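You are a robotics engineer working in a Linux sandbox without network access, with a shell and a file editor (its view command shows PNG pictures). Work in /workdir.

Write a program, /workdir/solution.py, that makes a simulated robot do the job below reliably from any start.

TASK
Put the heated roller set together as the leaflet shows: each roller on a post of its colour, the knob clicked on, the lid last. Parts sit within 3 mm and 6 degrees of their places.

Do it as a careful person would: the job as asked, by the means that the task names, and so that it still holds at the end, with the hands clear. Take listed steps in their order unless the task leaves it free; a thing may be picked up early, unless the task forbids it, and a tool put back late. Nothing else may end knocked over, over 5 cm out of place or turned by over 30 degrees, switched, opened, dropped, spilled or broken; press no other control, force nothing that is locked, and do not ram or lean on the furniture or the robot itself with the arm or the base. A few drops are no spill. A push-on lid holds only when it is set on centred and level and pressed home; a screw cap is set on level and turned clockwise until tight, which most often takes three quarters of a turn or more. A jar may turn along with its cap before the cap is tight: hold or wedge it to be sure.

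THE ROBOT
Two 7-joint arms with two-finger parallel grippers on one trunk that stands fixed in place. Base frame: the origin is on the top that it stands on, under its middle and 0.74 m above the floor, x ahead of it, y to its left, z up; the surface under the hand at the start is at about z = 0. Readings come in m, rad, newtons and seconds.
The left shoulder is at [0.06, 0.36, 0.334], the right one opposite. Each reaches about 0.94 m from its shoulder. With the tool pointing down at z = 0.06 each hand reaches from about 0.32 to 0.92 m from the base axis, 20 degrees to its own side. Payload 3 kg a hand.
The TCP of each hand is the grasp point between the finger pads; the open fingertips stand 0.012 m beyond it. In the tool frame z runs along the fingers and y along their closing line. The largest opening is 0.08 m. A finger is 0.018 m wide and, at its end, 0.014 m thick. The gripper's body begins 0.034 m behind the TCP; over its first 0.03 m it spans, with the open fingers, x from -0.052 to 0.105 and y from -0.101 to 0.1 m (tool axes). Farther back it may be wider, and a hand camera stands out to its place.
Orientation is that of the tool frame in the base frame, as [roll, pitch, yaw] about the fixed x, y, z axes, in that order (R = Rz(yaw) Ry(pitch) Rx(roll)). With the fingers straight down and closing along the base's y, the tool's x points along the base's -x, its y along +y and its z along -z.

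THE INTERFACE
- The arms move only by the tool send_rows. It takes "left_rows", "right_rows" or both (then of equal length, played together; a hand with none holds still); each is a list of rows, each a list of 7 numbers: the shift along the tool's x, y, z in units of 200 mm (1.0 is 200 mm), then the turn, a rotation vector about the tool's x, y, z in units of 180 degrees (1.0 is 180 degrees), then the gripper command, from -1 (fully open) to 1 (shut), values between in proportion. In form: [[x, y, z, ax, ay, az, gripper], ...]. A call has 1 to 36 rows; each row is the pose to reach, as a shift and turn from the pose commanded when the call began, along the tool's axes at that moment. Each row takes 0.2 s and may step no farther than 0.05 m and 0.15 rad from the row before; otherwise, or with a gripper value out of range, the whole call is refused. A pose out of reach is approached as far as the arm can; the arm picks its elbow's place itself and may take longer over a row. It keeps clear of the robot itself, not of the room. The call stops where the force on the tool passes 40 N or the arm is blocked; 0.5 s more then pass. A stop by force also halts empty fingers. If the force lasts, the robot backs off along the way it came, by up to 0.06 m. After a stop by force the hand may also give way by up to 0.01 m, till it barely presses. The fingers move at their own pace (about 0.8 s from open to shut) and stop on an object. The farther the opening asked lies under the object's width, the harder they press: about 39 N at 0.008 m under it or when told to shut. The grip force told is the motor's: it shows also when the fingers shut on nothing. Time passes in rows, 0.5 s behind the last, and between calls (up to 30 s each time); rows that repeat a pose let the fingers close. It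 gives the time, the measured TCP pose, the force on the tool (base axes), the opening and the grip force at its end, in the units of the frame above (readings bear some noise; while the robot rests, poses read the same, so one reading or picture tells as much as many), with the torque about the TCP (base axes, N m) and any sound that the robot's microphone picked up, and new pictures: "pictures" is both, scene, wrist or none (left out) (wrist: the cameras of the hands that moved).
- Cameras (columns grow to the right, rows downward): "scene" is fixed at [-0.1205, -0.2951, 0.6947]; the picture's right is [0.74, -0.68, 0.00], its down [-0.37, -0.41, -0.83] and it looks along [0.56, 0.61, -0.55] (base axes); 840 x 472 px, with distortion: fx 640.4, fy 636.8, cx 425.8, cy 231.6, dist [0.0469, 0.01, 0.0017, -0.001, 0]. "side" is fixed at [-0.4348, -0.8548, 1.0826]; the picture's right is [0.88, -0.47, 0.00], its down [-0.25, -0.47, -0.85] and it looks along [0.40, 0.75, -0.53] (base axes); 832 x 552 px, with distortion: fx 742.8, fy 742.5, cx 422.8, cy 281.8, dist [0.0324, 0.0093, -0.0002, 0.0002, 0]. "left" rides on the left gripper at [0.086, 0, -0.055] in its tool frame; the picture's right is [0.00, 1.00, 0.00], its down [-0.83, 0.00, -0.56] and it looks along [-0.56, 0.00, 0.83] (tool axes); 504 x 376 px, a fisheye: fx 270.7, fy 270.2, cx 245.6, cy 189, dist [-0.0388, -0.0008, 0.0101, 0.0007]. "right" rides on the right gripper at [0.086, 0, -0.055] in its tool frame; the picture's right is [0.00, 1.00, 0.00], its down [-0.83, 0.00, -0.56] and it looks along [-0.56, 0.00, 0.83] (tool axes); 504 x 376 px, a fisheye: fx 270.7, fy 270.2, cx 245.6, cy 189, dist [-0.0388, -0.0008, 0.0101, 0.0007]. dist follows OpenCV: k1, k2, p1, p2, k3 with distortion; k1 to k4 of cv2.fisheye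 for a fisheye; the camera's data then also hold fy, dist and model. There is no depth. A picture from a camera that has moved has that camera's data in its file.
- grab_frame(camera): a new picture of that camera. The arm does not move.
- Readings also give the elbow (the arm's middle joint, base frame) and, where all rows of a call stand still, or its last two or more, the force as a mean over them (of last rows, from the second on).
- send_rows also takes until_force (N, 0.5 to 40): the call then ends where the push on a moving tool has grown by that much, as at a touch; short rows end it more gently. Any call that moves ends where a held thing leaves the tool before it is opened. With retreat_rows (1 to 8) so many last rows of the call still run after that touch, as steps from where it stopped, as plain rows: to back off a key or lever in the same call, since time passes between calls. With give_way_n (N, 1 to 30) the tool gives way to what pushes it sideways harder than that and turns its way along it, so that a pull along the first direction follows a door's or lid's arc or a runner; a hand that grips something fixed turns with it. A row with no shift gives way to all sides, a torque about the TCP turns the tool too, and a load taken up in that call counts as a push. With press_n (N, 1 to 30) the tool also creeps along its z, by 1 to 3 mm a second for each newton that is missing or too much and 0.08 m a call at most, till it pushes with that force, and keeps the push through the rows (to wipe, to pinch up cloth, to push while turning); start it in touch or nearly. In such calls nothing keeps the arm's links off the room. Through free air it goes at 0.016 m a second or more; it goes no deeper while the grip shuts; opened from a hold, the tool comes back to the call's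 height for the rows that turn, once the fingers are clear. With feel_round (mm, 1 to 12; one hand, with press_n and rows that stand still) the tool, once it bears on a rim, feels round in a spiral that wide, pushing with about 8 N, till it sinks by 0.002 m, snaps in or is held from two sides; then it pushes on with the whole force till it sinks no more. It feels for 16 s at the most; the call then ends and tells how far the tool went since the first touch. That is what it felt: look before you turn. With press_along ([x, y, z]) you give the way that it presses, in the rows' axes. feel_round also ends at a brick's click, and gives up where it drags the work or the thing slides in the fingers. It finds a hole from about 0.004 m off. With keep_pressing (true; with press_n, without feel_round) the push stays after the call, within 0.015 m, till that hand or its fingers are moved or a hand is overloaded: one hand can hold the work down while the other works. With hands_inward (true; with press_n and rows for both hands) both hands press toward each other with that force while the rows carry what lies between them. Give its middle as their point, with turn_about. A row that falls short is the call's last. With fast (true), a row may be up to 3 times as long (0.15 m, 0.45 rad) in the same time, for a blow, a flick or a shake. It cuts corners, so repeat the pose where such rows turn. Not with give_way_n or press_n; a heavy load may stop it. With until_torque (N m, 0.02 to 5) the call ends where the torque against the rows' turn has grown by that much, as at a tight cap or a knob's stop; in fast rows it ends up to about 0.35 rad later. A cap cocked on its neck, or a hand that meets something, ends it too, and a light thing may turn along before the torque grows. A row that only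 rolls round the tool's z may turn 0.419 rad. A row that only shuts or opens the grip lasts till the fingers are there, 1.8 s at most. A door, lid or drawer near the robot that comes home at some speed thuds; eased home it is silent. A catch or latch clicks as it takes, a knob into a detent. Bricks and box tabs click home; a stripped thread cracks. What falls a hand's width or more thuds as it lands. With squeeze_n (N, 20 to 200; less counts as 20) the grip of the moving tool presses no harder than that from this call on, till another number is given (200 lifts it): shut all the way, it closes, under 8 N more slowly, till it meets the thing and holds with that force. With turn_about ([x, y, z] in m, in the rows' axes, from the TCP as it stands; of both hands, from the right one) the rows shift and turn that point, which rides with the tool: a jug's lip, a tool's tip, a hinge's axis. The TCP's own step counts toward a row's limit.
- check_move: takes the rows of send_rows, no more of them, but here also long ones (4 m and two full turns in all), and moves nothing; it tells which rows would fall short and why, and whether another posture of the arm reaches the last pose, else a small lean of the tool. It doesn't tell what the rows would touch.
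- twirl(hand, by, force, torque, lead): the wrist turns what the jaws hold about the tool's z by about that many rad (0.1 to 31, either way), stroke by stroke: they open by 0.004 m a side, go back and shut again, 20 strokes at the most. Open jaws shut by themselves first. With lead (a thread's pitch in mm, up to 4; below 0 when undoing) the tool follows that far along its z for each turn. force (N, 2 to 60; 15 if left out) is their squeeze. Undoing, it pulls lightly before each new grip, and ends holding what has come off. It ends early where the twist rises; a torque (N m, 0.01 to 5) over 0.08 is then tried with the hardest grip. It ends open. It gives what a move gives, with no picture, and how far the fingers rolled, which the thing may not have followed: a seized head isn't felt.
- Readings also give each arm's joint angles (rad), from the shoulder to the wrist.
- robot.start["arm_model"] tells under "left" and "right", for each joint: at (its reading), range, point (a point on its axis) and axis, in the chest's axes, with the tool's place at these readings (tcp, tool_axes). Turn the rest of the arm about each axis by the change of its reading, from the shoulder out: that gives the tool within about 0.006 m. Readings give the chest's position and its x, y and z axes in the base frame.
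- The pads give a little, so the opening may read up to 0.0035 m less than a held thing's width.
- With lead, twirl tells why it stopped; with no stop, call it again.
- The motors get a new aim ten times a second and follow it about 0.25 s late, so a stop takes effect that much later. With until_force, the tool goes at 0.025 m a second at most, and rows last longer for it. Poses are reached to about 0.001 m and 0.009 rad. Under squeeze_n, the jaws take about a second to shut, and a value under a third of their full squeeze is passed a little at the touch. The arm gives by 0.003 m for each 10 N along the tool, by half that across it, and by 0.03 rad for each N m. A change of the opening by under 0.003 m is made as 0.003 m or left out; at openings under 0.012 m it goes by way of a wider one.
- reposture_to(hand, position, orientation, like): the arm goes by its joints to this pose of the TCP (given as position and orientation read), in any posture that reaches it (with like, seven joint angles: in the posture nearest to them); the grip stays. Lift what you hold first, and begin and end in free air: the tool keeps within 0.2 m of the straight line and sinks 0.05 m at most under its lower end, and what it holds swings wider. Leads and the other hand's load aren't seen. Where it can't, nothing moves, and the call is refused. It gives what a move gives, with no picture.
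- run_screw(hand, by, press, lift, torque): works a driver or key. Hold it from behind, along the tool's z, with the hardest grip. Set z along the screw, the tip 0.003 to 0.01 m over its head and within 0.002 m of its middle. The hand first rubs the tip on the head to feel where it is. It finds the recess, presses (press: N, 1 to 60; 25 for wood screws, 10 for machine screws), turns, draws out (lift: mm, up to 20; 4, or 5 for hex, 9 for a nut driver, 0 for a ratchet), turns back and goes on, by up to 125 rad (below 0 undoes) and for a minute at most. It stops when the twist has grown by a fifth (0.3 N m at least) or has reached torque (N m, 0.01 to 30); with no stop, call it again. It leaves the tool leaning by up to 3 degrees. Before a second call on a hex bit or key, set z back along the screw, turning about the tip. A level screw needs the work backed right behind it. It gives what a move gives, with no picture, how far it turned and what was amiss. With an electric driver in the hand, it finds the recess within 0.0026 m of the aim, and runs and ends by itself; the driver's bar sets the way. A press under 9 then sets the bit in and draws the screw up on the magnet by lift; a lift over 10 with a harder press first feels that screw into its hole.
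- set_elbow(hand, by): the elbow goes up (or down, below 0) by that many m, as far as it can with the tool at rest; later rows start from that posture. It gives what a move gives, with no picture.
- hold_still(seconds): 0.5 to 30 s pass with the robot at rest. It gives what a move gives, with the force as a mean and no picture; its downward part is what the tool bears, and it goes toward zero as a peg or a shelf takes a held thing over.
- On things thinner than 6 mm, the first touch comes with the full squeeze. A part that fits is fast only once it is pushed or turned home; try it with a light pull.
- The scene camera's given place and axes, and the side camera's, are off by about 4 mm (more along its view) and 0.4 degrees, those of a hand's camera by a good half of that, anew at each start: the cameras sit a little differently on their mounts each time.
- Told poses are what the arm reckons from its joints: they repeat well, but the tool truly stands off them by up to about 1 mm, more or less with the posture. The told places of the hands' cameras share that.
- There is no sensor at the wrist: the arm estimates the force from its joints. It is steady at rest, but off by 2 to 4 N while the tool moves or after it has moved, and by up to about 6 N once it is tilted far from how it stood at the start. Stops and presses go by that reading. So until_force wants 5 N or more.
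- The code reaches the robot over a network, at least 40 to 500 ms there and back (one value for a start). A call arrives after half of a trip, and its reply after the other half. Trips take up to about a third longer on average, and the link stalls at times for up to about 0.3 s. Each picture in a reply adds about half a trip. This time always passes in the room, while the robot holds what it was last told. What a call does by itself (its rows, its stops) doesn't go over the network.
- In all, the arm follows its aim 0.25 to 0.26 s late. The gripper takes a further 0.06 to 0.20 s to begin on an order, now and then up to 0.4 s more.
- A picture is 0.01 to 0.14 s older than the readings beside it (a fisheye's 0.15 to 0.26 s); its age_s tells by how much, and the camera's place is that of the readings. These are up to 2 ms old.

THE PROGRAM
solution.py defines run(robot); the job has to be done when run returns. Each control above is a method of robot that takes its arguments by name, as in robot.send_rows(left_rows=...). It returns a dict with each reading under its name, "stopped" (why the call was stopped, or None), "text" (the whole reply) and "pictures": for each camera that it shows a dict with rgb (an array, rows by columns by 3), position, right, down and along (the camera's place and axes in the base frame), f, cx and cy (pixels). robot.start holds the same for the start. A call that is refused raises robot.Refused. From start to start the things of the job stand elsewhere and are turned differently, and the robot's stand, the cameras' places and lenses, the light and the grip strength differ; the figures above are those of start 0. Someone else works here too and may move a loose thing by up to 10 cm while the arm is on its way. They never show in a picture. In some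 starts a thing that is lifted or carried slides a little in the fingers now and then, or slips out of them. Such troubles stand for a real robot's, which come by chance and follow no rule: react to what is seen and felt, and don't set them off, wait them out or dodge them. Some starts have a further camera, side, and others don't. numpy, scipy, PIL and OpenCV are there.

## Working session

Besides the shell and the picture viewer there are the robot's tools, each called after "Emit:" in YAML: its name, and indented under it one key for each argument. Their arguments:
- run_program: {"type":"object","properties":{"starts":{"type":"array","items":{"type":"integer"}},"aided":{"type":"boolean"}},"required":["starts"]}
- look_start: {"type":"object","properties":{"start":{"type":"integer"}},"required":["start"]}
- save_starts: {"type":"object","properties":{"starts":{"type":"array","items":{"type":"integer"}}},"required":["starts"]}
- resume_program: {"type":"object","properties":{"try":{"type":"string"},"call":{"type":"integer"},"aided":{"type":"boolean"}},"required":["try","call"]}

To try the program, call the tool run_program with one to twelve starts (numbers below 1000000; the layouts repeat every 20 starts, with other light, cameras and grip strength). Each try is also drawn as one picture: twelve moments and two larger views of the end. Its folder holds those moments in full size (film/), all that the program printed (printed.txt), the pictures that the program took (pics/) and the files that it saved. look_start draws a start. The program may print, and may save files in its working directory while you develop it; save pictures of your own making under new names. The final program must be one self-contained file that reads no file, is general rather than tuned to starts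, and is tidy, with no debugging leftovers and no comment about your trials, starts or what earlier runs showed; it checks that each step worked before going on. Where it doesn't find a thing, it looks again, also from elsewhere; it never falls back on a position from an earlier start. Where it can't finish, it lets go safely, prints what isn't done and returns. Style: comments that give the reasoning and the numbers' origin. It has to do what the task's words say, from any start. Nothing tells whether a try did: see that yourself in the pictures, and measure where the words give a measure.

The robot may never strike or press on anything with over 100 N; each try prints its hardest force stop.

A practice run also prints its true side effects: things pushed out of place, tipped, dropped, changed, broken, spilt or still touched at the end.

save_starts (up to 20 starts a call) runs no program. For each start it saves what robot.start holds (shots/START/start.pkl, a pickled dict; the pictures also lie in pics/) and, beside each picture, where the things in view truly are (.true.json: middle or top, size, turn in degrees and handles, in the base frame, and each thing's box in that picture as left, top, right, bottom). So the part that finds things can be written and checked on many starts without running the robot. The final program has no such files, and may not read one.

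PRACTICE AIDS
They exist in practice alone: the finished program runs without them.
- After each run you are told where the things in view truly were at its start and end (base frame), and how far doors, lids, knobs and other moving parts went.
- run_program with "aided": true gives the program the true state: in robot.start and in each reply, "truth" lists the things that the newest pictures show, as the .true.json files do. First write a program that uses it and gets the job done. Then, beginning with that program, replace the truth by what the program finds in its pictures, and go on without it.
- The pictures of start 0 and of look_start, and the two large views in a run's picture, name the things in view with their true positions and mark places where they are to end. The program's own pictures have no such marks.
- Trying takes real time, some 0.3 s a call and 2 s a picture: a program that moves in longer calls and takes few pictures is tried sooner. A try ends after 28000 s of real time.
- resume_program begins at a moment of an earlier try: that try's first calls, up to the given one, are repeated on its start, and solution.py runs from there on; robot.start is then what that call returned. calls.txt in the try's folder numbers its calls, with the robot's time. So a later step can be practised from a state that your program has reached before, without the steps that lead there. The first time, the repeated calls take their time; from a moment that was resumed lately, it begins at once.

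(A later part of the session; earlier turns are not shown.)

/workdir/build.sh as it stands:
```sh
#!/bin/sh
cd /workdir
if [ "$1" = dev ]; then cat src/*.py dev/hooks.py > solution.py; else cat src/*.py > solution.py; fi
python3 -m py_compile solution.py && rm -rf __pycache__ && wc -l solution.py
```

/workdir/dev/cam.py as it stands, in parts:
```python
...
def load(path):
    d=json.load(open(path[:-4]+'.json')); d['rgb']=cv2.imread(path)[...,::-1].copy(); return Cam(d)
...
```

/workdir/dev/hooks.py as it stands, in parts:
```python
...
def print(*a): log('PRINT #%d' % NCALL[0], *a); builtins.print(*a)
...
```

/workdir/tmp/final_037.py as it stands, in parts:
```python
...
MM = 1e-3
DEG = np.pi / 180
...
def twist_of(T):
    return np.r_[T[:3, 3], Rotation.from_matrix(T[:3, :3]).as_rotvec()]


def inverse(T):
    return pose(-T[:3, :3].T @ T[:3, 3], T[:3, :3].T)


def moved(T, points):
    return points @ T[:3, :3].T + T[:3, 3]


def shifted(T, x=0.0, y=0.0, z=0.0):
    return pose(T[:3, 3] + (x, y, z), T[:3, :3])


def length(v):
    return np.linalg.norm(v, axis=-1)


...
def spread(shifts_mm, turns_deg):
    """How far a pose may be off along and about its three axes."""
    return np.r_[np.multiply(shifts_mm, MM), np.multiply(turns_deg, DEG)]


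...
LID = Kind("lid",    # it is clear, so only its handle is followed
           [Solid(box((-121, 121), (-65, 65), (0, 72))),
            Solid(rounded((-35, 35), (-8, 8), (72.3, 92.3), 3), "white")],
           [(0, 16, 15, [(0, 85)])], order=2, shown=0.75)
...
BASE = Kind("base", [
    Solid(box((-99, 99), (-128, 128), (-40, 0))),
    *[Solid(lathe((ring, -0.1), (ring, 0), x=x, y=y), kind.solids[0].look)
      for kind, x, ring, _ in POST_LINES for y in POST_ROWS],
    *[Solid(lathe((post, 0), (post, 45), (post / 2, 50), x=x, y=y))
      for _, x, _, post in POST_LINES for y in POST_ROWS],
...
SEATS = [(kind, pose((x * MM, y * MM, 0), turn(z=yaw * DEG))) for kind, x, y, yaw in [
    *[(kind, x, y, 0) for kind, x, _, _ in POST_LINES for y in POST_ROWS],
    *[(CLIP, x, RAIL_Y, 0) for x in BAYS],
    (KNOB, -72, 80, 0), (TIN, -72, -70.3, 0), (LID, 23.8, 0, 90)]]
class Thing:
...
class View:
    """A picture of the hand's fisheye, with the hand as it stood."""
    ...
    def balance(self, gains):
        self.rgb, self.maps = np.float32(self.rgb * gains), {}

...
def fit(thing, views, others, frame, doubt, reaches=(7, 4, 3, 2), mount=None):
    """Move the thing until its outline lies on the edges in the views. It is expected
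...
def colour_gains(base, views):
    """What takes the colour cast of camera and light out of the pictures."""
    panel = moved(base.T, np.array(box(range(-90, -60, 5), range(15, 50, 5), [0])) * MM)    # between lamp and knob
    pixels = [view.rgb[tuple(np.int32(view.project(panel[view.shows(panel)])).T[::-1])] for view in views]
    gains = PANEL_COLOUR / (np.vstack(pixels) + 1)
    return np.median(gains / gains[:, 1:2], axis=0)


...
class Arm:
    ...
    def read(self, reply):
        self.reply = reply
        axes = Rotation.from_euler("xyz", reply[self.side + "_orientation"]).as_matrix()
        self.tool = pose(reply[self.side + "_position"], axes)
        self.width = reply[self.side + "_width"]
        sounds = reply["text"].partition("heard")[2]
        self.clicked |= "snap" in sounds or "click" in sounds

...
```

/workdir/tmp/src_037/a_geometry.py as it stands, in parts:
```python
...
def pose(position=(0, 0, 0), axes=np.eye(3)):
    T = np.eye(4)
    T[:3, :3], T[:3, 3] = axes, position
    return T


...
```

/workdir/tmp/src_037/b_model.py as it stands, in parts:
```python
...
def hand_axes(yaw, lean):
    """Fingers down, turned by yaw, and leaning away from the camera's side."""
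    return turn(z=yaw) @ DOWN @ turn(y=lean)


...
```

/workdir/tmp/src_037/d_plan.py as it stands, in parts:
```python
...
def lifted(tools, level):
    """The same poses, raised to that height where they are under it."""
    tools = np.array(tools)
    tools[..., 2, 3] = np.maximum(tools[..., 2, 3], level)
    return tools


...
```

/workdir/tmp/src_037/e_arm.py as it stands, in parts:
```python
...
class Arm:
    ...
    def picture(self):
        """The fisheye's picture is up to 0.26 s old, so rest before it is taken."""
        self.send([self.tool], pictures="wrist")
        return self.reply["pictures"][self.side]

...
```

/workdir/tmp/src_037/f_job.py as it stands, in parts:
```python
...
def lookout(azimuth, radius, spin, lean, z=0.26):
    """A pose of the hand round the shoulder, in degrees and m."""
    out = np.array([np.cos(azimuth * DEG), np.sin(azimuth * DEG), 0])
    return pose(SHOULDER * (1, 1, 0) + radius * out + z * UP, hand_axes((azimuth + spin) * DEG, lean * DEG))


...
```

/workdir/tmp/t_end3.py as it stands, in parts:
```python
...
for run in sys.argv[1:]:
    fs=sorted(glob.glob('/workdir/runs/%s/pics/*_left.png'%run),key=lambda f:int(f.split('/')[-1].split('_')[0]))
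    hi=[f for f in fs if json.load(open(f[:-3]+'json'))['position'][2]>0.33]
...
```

```bash
cd /workdir; cat solution.py; diff <(cat src/*.py) tmp/final_037.py && echo "src = tested final build"; sed -n 320,334p runs/037_start63/calls.txt | tr '\n' ';'
```

```text
def run(robot):
    print(robot.start["text"].partition("chest axes")[2])
src = tested final build
320 688.3 s check_move;321 690.2 s send_rows;322 691.3 s send_rows;323 692.1 s send_rows;324 693.1 s send_rows;325 697.5 s send_rows;326 698.5 s send_rows;327 700.0 s send_rows;328 703.5 s send_rows;329 704.8 s send_rows;330 707.0 s send_rows;331 708.2 s send_rows;332 709.6 s send_rows;333 710.5 s send_rows;334 711.8 s check_move;
```

Emit:
resume_program:
  try: "037_start63"
  call: 330

```text
start 63: the program ran to its end; ended at 707 s after 0 calls; force stops 1, the hardest at 40 N; side effects: rs clip4 is still touched; picture: runs/044_start63/film.png
truly, at the start (base frame, m): large heated roller middle [0.225, 0.182, 0.043], turned -90.0 degrees; large heated roller middle [0.297, 0.251, 0.043], turned -90.0 degrees; large heated roller middle [0.441, 0.32, 0.043], turned -90.0 degrees; large heated roller middle [0.441, 0.182, 0.043], turned -90.0 degrees; medium heated roller middle [0.225, 0.32, 0.043], turned -90.0 degrees; medium heated roller middle [0.297, 0.182, 0.043], turned -90.0 degrees; medium heated roller middle [0.369, 0.251, 0.043], turned -90.0 degrees; medium heated roller middle [0.441, 0.251, 0.043], turned -90.0 degrees; small heated roller middle [0.225, 0.251, 0.043], turned -90.0 degrees; small heated roller middle [0.297, 0.32, 0.043], turned -90.0 degrees; small heated roller middle [0.369, 0.32, 0.043], turned -90.0 degrees; small heated roller middle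 [0.369, 0.182, 0.043], turned -90.0 degrees; claw clip middle [0.24, 0.59, 0.035], turned -90.0 degrees; claw clip middle [0.24, 0.53, 0.035], turned -90.0 degrees; claw clip middle [0.24, 0.47, 0.035], turned -90.0 degrees; claw clip middle [0.24, 0.41, 0.035], turned -90.0 degrees
truly, at the end (base frame, m): large heated roller middle [0.465, 0.447, 0.083], turned -100.0 degrees; large heated roller middle [0.465, 0.493, 0.083], turned -102.0 degrees; large heated roller middle [0.465, 0.541, 0.083], turned -19.0 degrees; large heated roller middle [0.465, 0.588, 0.083], turned -2.0 degrees; medium heated roller middle [0.423, 0.447, 0.083], turned -85.0 degrees; medium heated roller middle [0.423, 0.494, 0.083], turned 1.0 degrees; medium heated roller middle [0.422, 0.54, 0.083], turned -107.0 degrees; medium heated roller middle [0.423, 0.587, 0.083], turned -37.0 degrees; small heated roller middle [0.384, 0.447, 0.083], turned -58.0 degrees; small heated roller middle [0.384, 0.494, 0.083], turned -59.0 degrees; small heated roller middle [0.385, 0.541, 0.083], turned -68.0 degrees; small heated roller middle [0.384, 0.587, 0.083], turned -36.0 degrees; claw clip middle [0.469, 0.4, 0.075], turned 179.0 degrees; claw clip middle [0.439, 0.4, 0.075], turned 180.0 degrees; claw clip middle [0.409, 0.4, 0.075], turned -180.0 degrees; claw clip middle [0.398, 0.237, 0.035], turned -110.0 degrees
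: [[1.0, 0.0, 0.0], [0.0, 1.0, 0.0], [0.0, 0.0, 1.0]]
stops so far: 1, the hardest at 40 N
stopped in row 8 (left hand): the force on the tool changed by as much as was asked; the commanded pose now lies on the row's line, as far along as the tool got
```

Emit:
resume_program:
  try: "037_start63"
  call: 325

```text
start 63: the program ran to its end; ended at 698 s after 0 calls; force stops 1, the hardest at 40 N; side effects: none; picture: runs/045_start63/film.png
truly, at the start (base frame, m): large heated roller middle [0.225, 0.182, 0.043], turned -90.0 degrees; large heated roller middle [0.297, 0.251, 0.043], turned -90.0 degrees; large heated roller middle [0.441, 0.32, 0.043], turned -90.0 degrees; large heated roller middle [0.441, 0.182, 0.043], turned -90.0 degrees; medium heated roller middle [0.225, 0.32, 0.043], turned -90.0 degrees; medium heated roller middle [0.297, 0.182, 0.043], turned -90.0 degrees; medium heated roller middle [0.369, 0.251, 0.043], turned -90.0 degrees; medium heated roller middle [0.441, 0.251, 0.043], turned -90.0 degrees; small heated roller middle [0.225, 0.251, 0.043], turned -90.0 degrees; small heated roller middle [0.297, 0.32, 0.043], turned -90.0 degrees; small heated roller middle [0.369, 0.32, 0.043], turned -90.0 degrees; small heated roller middle [0.369, 0.182, 0.043], turned -90.0 degrees; claw clip middle [0.24, 0.59, 0.035], turned -90.0 degrees; claw clip middle [0.24, 0.53, 0.035], turned -90.0 degrees; claw clip middle [0.24, 0.47, 0.035], turned -90.0 degrees; claw clip middle [0.24, 0.41, 0.035], turned -90.0 degrees
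truly, at the end (base frame, m): large heated roller middle [0.465, 0.447, 0.083], turned -100.0 degrees; large heated roller middle [0.465, 0.493, 0.083], turned -102.0 degrees; large heated roller middle [0.465, 0.541, 0.083], turned -19.0 degrees; large heated roller middle [0.465, 0.588, 0.083], turned -2.0 degrees; medium heated roller middle [0.423, 0.447, 0.083], turned -85.0 degrees; medium heated roller middle [0.423, 0.494, 0.083], turned 1.0 degrees; medium heated roller middle [0.422, 0.54, 0.083], turned -107.0 degrees; medium heated roller middle [0.423, 0.587, 0.083], turned -37.0 degrees; small heated roller middle [0.384, 0.447, 0.083], turned -58.0 degrees; small heated roller middle [0.384, 0.494, 0.083], turned -59.0 degrees; small heated roller middle [0.385, 0.541, 0.083], turned -68.0 degrees; small heated roller middle [0.384, 0.587, 0.083], turned -36.0 degrees; claw clip middle [0.469, 0.4, 0.075], turned 179.0 degrees; claw clip middle [0.439, 0.4, 0.075], turned 180.0 degrees; claw clip middle [0.409, 0.4, 0.075], turned -180.0 degrees; claw clip middle [0.24, 0.41, 0.035], turned -90.0 degrees
: [[1.0, 0.0, 0.0], [0.0, 1.0, 0.0], [0.0, 0.0, 1.0]]
stops so far: 1, the hardest at 40 N
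```

Emit:
resume_program:
  try: "037_start63"
  call: 309

```text
start 63: the program ran to its end; ended at 669 s after 0 calls; force stops 0; side effects: none; picture: runs/046_start63/film.png
truly, at the start (base frame, m): large heated roller middle [0.225, 0.182, 0.043], turned -90.0 degrees; large heated roller middle [0.297, 0.251, 0.043], turned -90.0 degrees; large heated roller middle [0.441, 0.32, 0.043], turned -90.0 degrees; large heated roller middle [0.441, 0.182, 0.043], turned -90.0 degrees; medium heated roller middle [0.225, 0.32, 0.043], turned -90.0 degrees; medium heated roller middle [0.297, 0.182, 0.043], turned -90.0 degrees; medium heated roller middle [0.369, 0.251, 0.043], turned -90.0 degrees; medium heated roller middle [0.441, 0.251, 0.043], turned -90.0 degrees; small heated roller middle [0.225, 0.251, 0.043], turned -90.0 degrees; small heated roller middle [0.297, 0.32, 0.043], turned -90.0 degrees; small heated roller middle [0.369, 0.32, 0.043], turned -90.0 degrees; small heated roller middle [0.369, 0.182, 0.043], turned -90.0 degrees; claw clip middle [0.24, 0.59, 0.035], turned -90.0 degrees; claw clip middle [0.24, 0.53, 0.035], turned -90.0 degrees; claw clip middle [0.24, 0.47, 0.035], turned -90.0 degrees; claw clip middle [0.24, 0.41, 0.035], turned -90.0 degrees
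truly, at the end (base frame, m): large heated roller middle [0.465, 0.447, 0.083], turned -100.0 degrees; large heated roller middle [0.465, 0.493, 0.083], turned -102.0 degrees; large heated roller middle [0.465, 0.541, 0.083], turned -19.0 degrees; large heated roller middle [0.465, 0.588, 0.083], turned -2.0 degrees; medium heated roller middle [0.423, 0.447, 0.083], turned -85.0 degrees; medium heated roller middle [0.423, 0.494, 0.083], turned 1.0 degrees; medium heated roller middle [0.422, 0.54, 0.083], turned -107.0 degrees; medium heated roller middle [0.423, 0.587, 0.083], turned -37.0 degrees; small heated roller middle [0.384, 0.447, 0.083], turned -58.0 degrees; small heated roller middle [0.384, 0.494, 0.083], turned -59.0 degrees; small heated roller middle [0.385, 0.541, 0.083], turned -68.0 degrees; small heated roller middle [0.384, 0.587, 0.083], turned -36.0 degrees; claw clip middle [0.469, 0.4, 0.075], turned 179.0 degrees; claw clip middle [0.439, 0.4, 0.075], turned 180.0 degrees; claw clip middle [0.397, 0.237, 0.035], turned 160.0 degrees; claw clip middle [0.24, 0.41, 0.035], turned -90.0 degrees
: [[1.0, 0.0, 0.0], [0.0, 1.0, 0.0], [0.0, 0.0, 1.0]]
```

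```bash
cd /workdir; cat > solution.py <<'EOF'
def run(robot):
    print("\n".join(l for l in robot.start["text"].splitlines() if not l.startswith(("right", "chest"))))
EOF
```

```text
(no output)
```

Emit:
resume_program:
  try: "037_start63"
  call: 316

```text
start 63: the program ran to its end; ended at 682 s after 0 calls; force stops 1, the hardest at 40 N; side effects: rs clip3 is still touched; picture: runs/047_start63/film.png
truly, at the start (base frame, m): large heated roller middle [0.225, 0.182, 0.043], turned -90.0 degrees; large heated roller middle [0.297, 0.251, 0.043], turned -90.0 degrees; large heated roller middle [0.441, 0.32, 0.043], turned -90.0 degrees; large heated roller middle [0.441, 0.182, 0.043], turned -90.0 degrees; medium heated roller middle [0.225, 0.32, 0.043], turned -90.0 degrees; medium heated roller middle [0.297, 0.182, 0.043], turned -90.0 degrees; medium heated roller middle [0.369, 0.251, 0.043], turned -90.0 degrees; medium heated roller middle [0.441, 0.251, 0.043], turned -90.0 degrees; small heated roller middle [0.225, 0.251, 0.043], turned -90.0 degrees; small heated roller middle [0.297, 0.32, 0.043], turned -90.0 degrees; small heated roller middle [0.369, 0.32, 0.043], turned -90.0 degrees; small heated roller middle [0.369, 0.182, 0.043], turned -90.0 degrees; claw clip middle [0.24, 0.59, 0.035], turned -90.0 degrees; claw clip middle [0.24, 0.53, 0.035], turned -90.0 degrees; claw clip middle [0.24, 0.47, 0.035], turned -90.0 degrees; claw clip middle [0.24, 0.41, 0.035], turned -90.0 degrees
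truly, at the end (base frame, m): large heated roller middle [0.465, 0.447, 0.083], turned -100.0 degrees; large heated roller middle [0.465, 0.493, 0.083], turned -102.0 degrees; large heated roller middle [0.465, 0.541, 0.083], turned -19.0 degrees; medium heated roller middle [0.423, 0.447, 0.083], turned -85.0 degrees; small heated roller middle [0.384, 0.447, 0.083], turned -58.0 degrees; small heated roller middle [0.384, 0.494, 0.083], turned -59.0 degrees; small heated roller middle [0.385, 0.541, 0.083], turned -68.0 degrees; small heated roller middle [0.384, 0.587, 0.083], turned -36.0 degrees; claw clip middle [0.469, 0.4, 0.075], turned 179.0 degrees; claw clip middle [0.439, 0.4, 0.075], turned 180.0 degrees; claw clip middle [0.409, 0.4, 0.076], turned 180.0 degrees; claw clip middle [0.24, 0.41, 0.035], turned -90.0 degrees; pin tin middle [0.22, 0.68, 0.025], turned -90.0 degrees; clear lid middle [0.385, 0.727, 0.058], turned 0.0 degrees; heat knob middle [0.22, 0.765, 0.02], turned -90.0 degrees; roller heater middle [0.4, 0.495, 0.057], turned -90.0 degrees
clock: 681.9
left_position: [0.4087, 0.4003, 0.1046]
left_orientation: [3.14, -0.019, 3.136]
left_contact_force: [-1.5, 0.6, -1.2]
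left_ft_torque: [0.0, -0.18, 0.05]
left_width: 0.018
left_grasp_force: 25.3
left_joint angles: [-0.051, -0.038, -0.068, 2.868, -0.019, 0.332, -0.105]
left_elbow: [0.1289, 0.3691, 0.6531]
left joints allow a turn about the tool's z of: [3.491, -2.094]
stops so far: 1, the hardest at 40 N
stopped in row 17 (left hand): the force on the tool passed its limit at 40 N (the readings are from after the stop); the commanded pose is now the measured one
```

```bash
cd /workdir; ./build.sh; cat >> solution.py <<'EOF'


def run(robot):
    arm = Arm(robot, "left")
    seen = {}
    for T in [lookout(20, 0.35, 0, 30), pose((0.30, 0.56, 0.2), hand_axes(0, -20 * DEG)), pose((0.30, 0.43, 0.2), hand_axes(0, -20 * DEG)),
              pose((0.42, 0.495, 0.19), hand_axes(0, 0)), pose((0.42, 0.495, 0.19), hand_axes(0, -25 * DEG))]:
        try:
            arm.go(lifted(arm.tool, 0.24)); arm.go(lifted(T, 0.24)); arm.go(T); arm.picture()
        except Trouble as t:
            print(t); continue
        for thing in arm.reply.get("truth", []):
            s = str(thing)
            if "heated roller" not in s and "claw" not in s:
                seen[s[:30]] = s[:260]
    print("\n".join(seen.values()))
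EOF
```

```text
1473 solution.py
```

Emit:
resume_program:
  try: "037_start59"
  call: 544
  aided: true

```text
start 59: the program ran to its end; ended at 1161 s after 17 calls; force stops 0; side effects: none; picture: runs/048_start59/film.png
truly, at the start (base frame, m): large heated roller middle [0.225, 0.182, 0.043], turned -90.0 degrees; large heated roller middle [0.297, 0.251, 0.043], turned -90.0 degrees; large heated roller middle [0.441, 0.32, 0.043], turned -90.0 degrees; large heated roller middle [0.441, 0.182, 0.043], turned -90.0 degrees; medium heated roller middle [0.225, 0.32, 0.043], turned -90.0 degrees; medium heated roller middle [0.297, 0.182, 0.043], turned -90.0 degrees; medium heated roller middle [0.369, 0.251, 0.043], turned -90.0 degrees; medium heated roller middle [0.441, 0.251, 0.043], turned -90.0 degrees; small heated roller middle [0.225, 0.251, 0.043], turned -90.0 degrees; small heated roller middle [0.297, 0.32, 0.043], turned -90.0 degrees; small heated roller middle [0.369, 0.32, 0.043], turned -90.0 degrees; small heated roller middle [0.369, 0.182, 0.043], turned -90.0 degrees; claw clip middle [0.24, 0.59, 0.035], turned -90.0 degrees; claw clip middle [0.24, 0.53, 0.035], turned -90.0 degrees; claw clip middle [0.24, 0.47, 0.035], turned -90.0 degrees; claw clip middle [0.24, 0.41, 0.035], turned -90.0 degrees
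truly, at the end (base frame, m): large heated roller middle [0.465, 0.447, 0.083], turned -108.0 degrees; large heated roller middle [0.465, 0.494, 0.083], turned -8.0 degrees; large heated roller middle [0.466, 0.541, 0.083], turned -29.0 degrees; large heated roller middle [0.465, 0.588, 0.083], turned -4.0 degrees; medium heated roller middle [0.423, 0.447, 0.083], turned -78.0 degrees; medium heated roller middle [0.422, 0.494, 0.083], turned -1.0 degrees; medium heated roller middle [0.422, 0.541, 0.083], turned -20.0 degrees; medium heated roller middle [0.422, 0.589, 0.083], turned -62.0 degrees; small heated roller middle [0.385, 0.447, 0.083], turned -61.0 degrees; small heated roller middle [0.384, 0.494, 0.083], turned -76.0 degrees; small heated roller middle [0.384, 0.541, 0.083], turned -62.0 degrees; small heated roller middle [0.384, 0.588, 0.083], turned -79.0 degrees; claw clip middle [0.469, 0.4, 0.075], turned -180.0 degrees; claw clip middle [0.439, 0.4, 0.075], turned 180.0 degrees; claw clip middle [0.41, 0.4, 0.075], turned 180.0 degrees; claw clip middle [0.38, 0.4, 0.075], turned 180.0 degrees
the arm fell short
the arm fell short
```

```bash
cd /workdir; ./build.sh; cat >> solution.py <<'EOF'


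def run(robot):
    arm = Arm(robot, "left")
    T = pose((0.385, 0.40, 0.15), hand_axes(0, 0))
    arm.go(lifted(T, 0.22)); arm.go(T); arm.picture()
    print([str(thing)[:200] for thing in arm.reply.get("truth", []) if "heated roller" not in str(thing) and "claw" not in str(thing)], len(arm.reply.get("truth", [])))
EOF
```

```text
1473 solution.py
```

Emit:
resume_program:
  try: "037_start59"
  call: 544
  aided: true

```text
start 59: the program ran to its end; ended at 1142 s after 3 calls; force stops 0; side effects: none; picture: runs/049_start59/film.png
truly, at the start (base frame, m): large heated roller middle [0.225, 0.182, 0.043], turned -90.0 degrees; large heated roller middle [0.297, 0.251, 0.043], turned -90.0 degrees; large heated roller middle [0.441, 0.32, 0.043], turned -90.0 degrees; large heated roller middle [0.441, 0.182, 0.043], turned -90.0 degrees; medium heated roller middle [0.225, 0.32, 0.043], turned -90.0 degrees; medium heated roller middle [0.297, 0.182, 0.043], turned -90.0 degrees; medium heated roller middle [0.369, 0.251, 0.043], turned -90.0 degrees; medium heated roller middle [0.441, 0.251, 0.043], turned -90.0 degrees; small heated roller middle [0.225, 0.251, 0.043], turned -90.0 degrees; small heated roller middle [0.297, 0.32, 0.043], turned -90.0 degrees; small heated roller middle [0.369, 0.32, 0.043], turned -90.0 degrees; small heated roller middle [0.369, 0.182, 0.043], turned -90.0 degrees; claw clip middle [0.24, 0.59, 0.035], turned -90.0 degrees; claw clip middle [0.24, 0.53, 0.035], turned -90.0 degrees; claw clip middle [0.24, 0.47, 0.035], turned -90.0 degrees; claw clip middle [0.24, 0.41, 0.035], turned -90.0 degrees
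truly, at the end (base frame, m): large heated roller middle [0.465, 0.447, 0.083], turned -108.0 degrees; large heated roller middle [0.465, 0.494, 0.083], turned -8.0 degrees; large heated roller middle [0.466, 0.541, 0.083], turned -29.0 degrees; large heated roller middle [0.465, 0.588, 0.083], turned -4.0 degrees; medium heated roller middle [0.423, 0.447, 0.083], turned -78.0 degrees; medium heated roller middle [0.422, 0.494, 0.083], turned -1.0 degrees; medium heated roller middle [0.422, 0.541, 0.083], turned -20.0 degrees; medium heated roller middle [0.422, 0.589, 0.083], turned -62.0 degrees; small heated roller middle [0.385, 0.447, 0.083], turned -61.0 degrees; small heated roller middle [0.384, 0.494, 0.083], turned -76.0 degrees; small heated roller middle [0.384, 0.541, 0.083], turned -62.0 degrees; small heated roller middle [0.384, 0.588, 0.083], turned -79.0 degrees; claw clip middle [0.469, 0.4, 0.075], turned -180.0 degrees; claw clip middle [0.439, 0.4, 0.075], turned 180.0 degrees; claw clip middle [0.41, 0.4, 0.075], turned 180.0 degrees; claw clip middle [0.38, 0.4, 0.075], turned 180.0 degrees
[] 16
```

```bash
cd /workdir; ./build.sh; cmp solution.py tmp/final_037.py && echo same as tested; cat > tmp/t_meas.py <<'EOF'
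# free 6-DoF measure of knob, tin and lid against the base in the last two surveys of a try
import sys,glob,json
exec(open('/workdir/tmp/final_037.py').read())
np.set_printoptions(precision=1,suppress=True,linewidth=200)
R0=Rotation.from_matrix(np.array([[0,1,0],[-.8274,0,-.5617],[-.5617,0,.8274]]).T).as_matrix()
MOUNT=pose([.086,0,-.055],R0)
def view(f):
    j=json.load(open(f[:-3]+'json')); j['rgb']=cv2.imread(f)[...,::-1].copy()
    T=pose(j['position'],Rotation.from_matrix(np.transpose([j[k] for k in('right','down','along')])).as_matrix())
    return View(j,T@inverse(MOUNT),0.022,MOUNT,np.ones(3))
for run in sys.argv[1:]:
    fs=sorted(glob.glob('/workdir/runs/%s/pics/*_left.png'%run),key=lambda f:int(f.split('/')[-1].split('_')[0]))
    hi=[f for f in fs if json.load(open(f[:-3]+'json'))['position'][2]>0.33]
    first7=[view(f) for f in fs[1:8]]; last=[view(f) for f in hi[-4:]]+[view(fs[fs.index(hi[-4])-1])]
    base=Thing(BASE,pose((.4,.495,.052)))
    fit(base,first7,[],base.T,spread((5,5,3),(.1,.1,2)),(9,7,5,4,3,2,2),mount=spread((3,3,3),(.3,.3,.3)))
    m=inverse(first7[0].tool)@first7[0].T; g=colour_gains(base,first7)
    for v in last: v.T=v.tool@m; v.balance(g)
    parts=[Thing(k,base.T@s) for k,s in SEATS]; out=run[-8:]
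    for p,(k,s) in list(zip(parts,SEATS))[-3:]:
        p.T=shifted(p.T,.002,-.002,.002)
        sh,n=fit(p,last,[base]+[q for q in parts if q is not p],pose(p.centre),spread((8,8,8),(6,6,10)),(7,5,4,3,2,2))
        off=inverse(base.T@s)@p.T; d=moved(off,k.centre)-k.centre
        if k is LID: h=np.array([0,0,.085]); d=moved(off,h)-h
        r=twist_of(off)[3:]/DEG
        out+=' | %s %.1fmm %.1fdeg (%.2f)'%(k.name,length(d)/MM,length(r[:2] if k.round else r),sh/k.shown)
    print(out)
EOF
python3 tmp/t_meas.py 037_start{58..69}
```

```text
1473 solution.py
same as tested
_start58 | knob 0.5mm 1.2deg (0.99) | tin 0.9mm 3.1deg (0.94) | lid 0.7mm 1.0deg (1.19)
_start59 | knob 0.9mm 1.6deg (0.98) | tin 0.7mm 1.7deg (0.84) | lid 0.6mm 1.8deg (1.28)
_start60 | knob 0.3mm 1.0deg (1.02) | tin 1.1mm 1.1deg (0.87) | lid 1.0mm 2.4deg (1.27)
_start61 | knob 0.6mm 0.8deg (1.04) | tin 0.4mm 0.7deg (0.86) | lid 0.5mm 2.5deg (1.27)
_start62 | knob 0.9mm 0.6deg (1.01) | tin 1.1mm 3.6deg (0.97) | lid 1.2mm 0.4deg (1.26)
_start63 | knob 0.3mm 0.2deg (1.05) | tin 1.3mm 0.7deg (0.79) | lid 0.8mm 2.3deg (1.26)
_start64 | knob 0.4mm 1.1deg (1.03) | tin 1.1mm 0.6deg (0.75) | lid 0.8mm 1.6deg (1.27)
_start65 | knob 0.7mm 1.7deg (1.00) | tin 0.5mm 2.0deg (0.88) | lid 0.8mm 1.2deg (1.31)
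_start66 | knob 0.5mm 1.4deg (0.99) | tin 0.6mm 1.2deg (0.86) | lid 0.3mm 1.5deg (1.23)
_start67 | knob 0.8mm 2.2deg (0.97) | tin 0.5mm 2.2deg (0.91) | lid 0.3mm 1.4deg (1.23)
_start68 | knob 0.3mm 1.2deg (1.00) | tin 0.7mm 1.3deg (0.86) | lid 0.4mm 1.8deg (1.28)
_start69 | knob 0.5mm 1.6deg (1.03) | tin 0.5mm 1.9deg (0.80) | lid 0.6mm 0.4deg (1.29)
```

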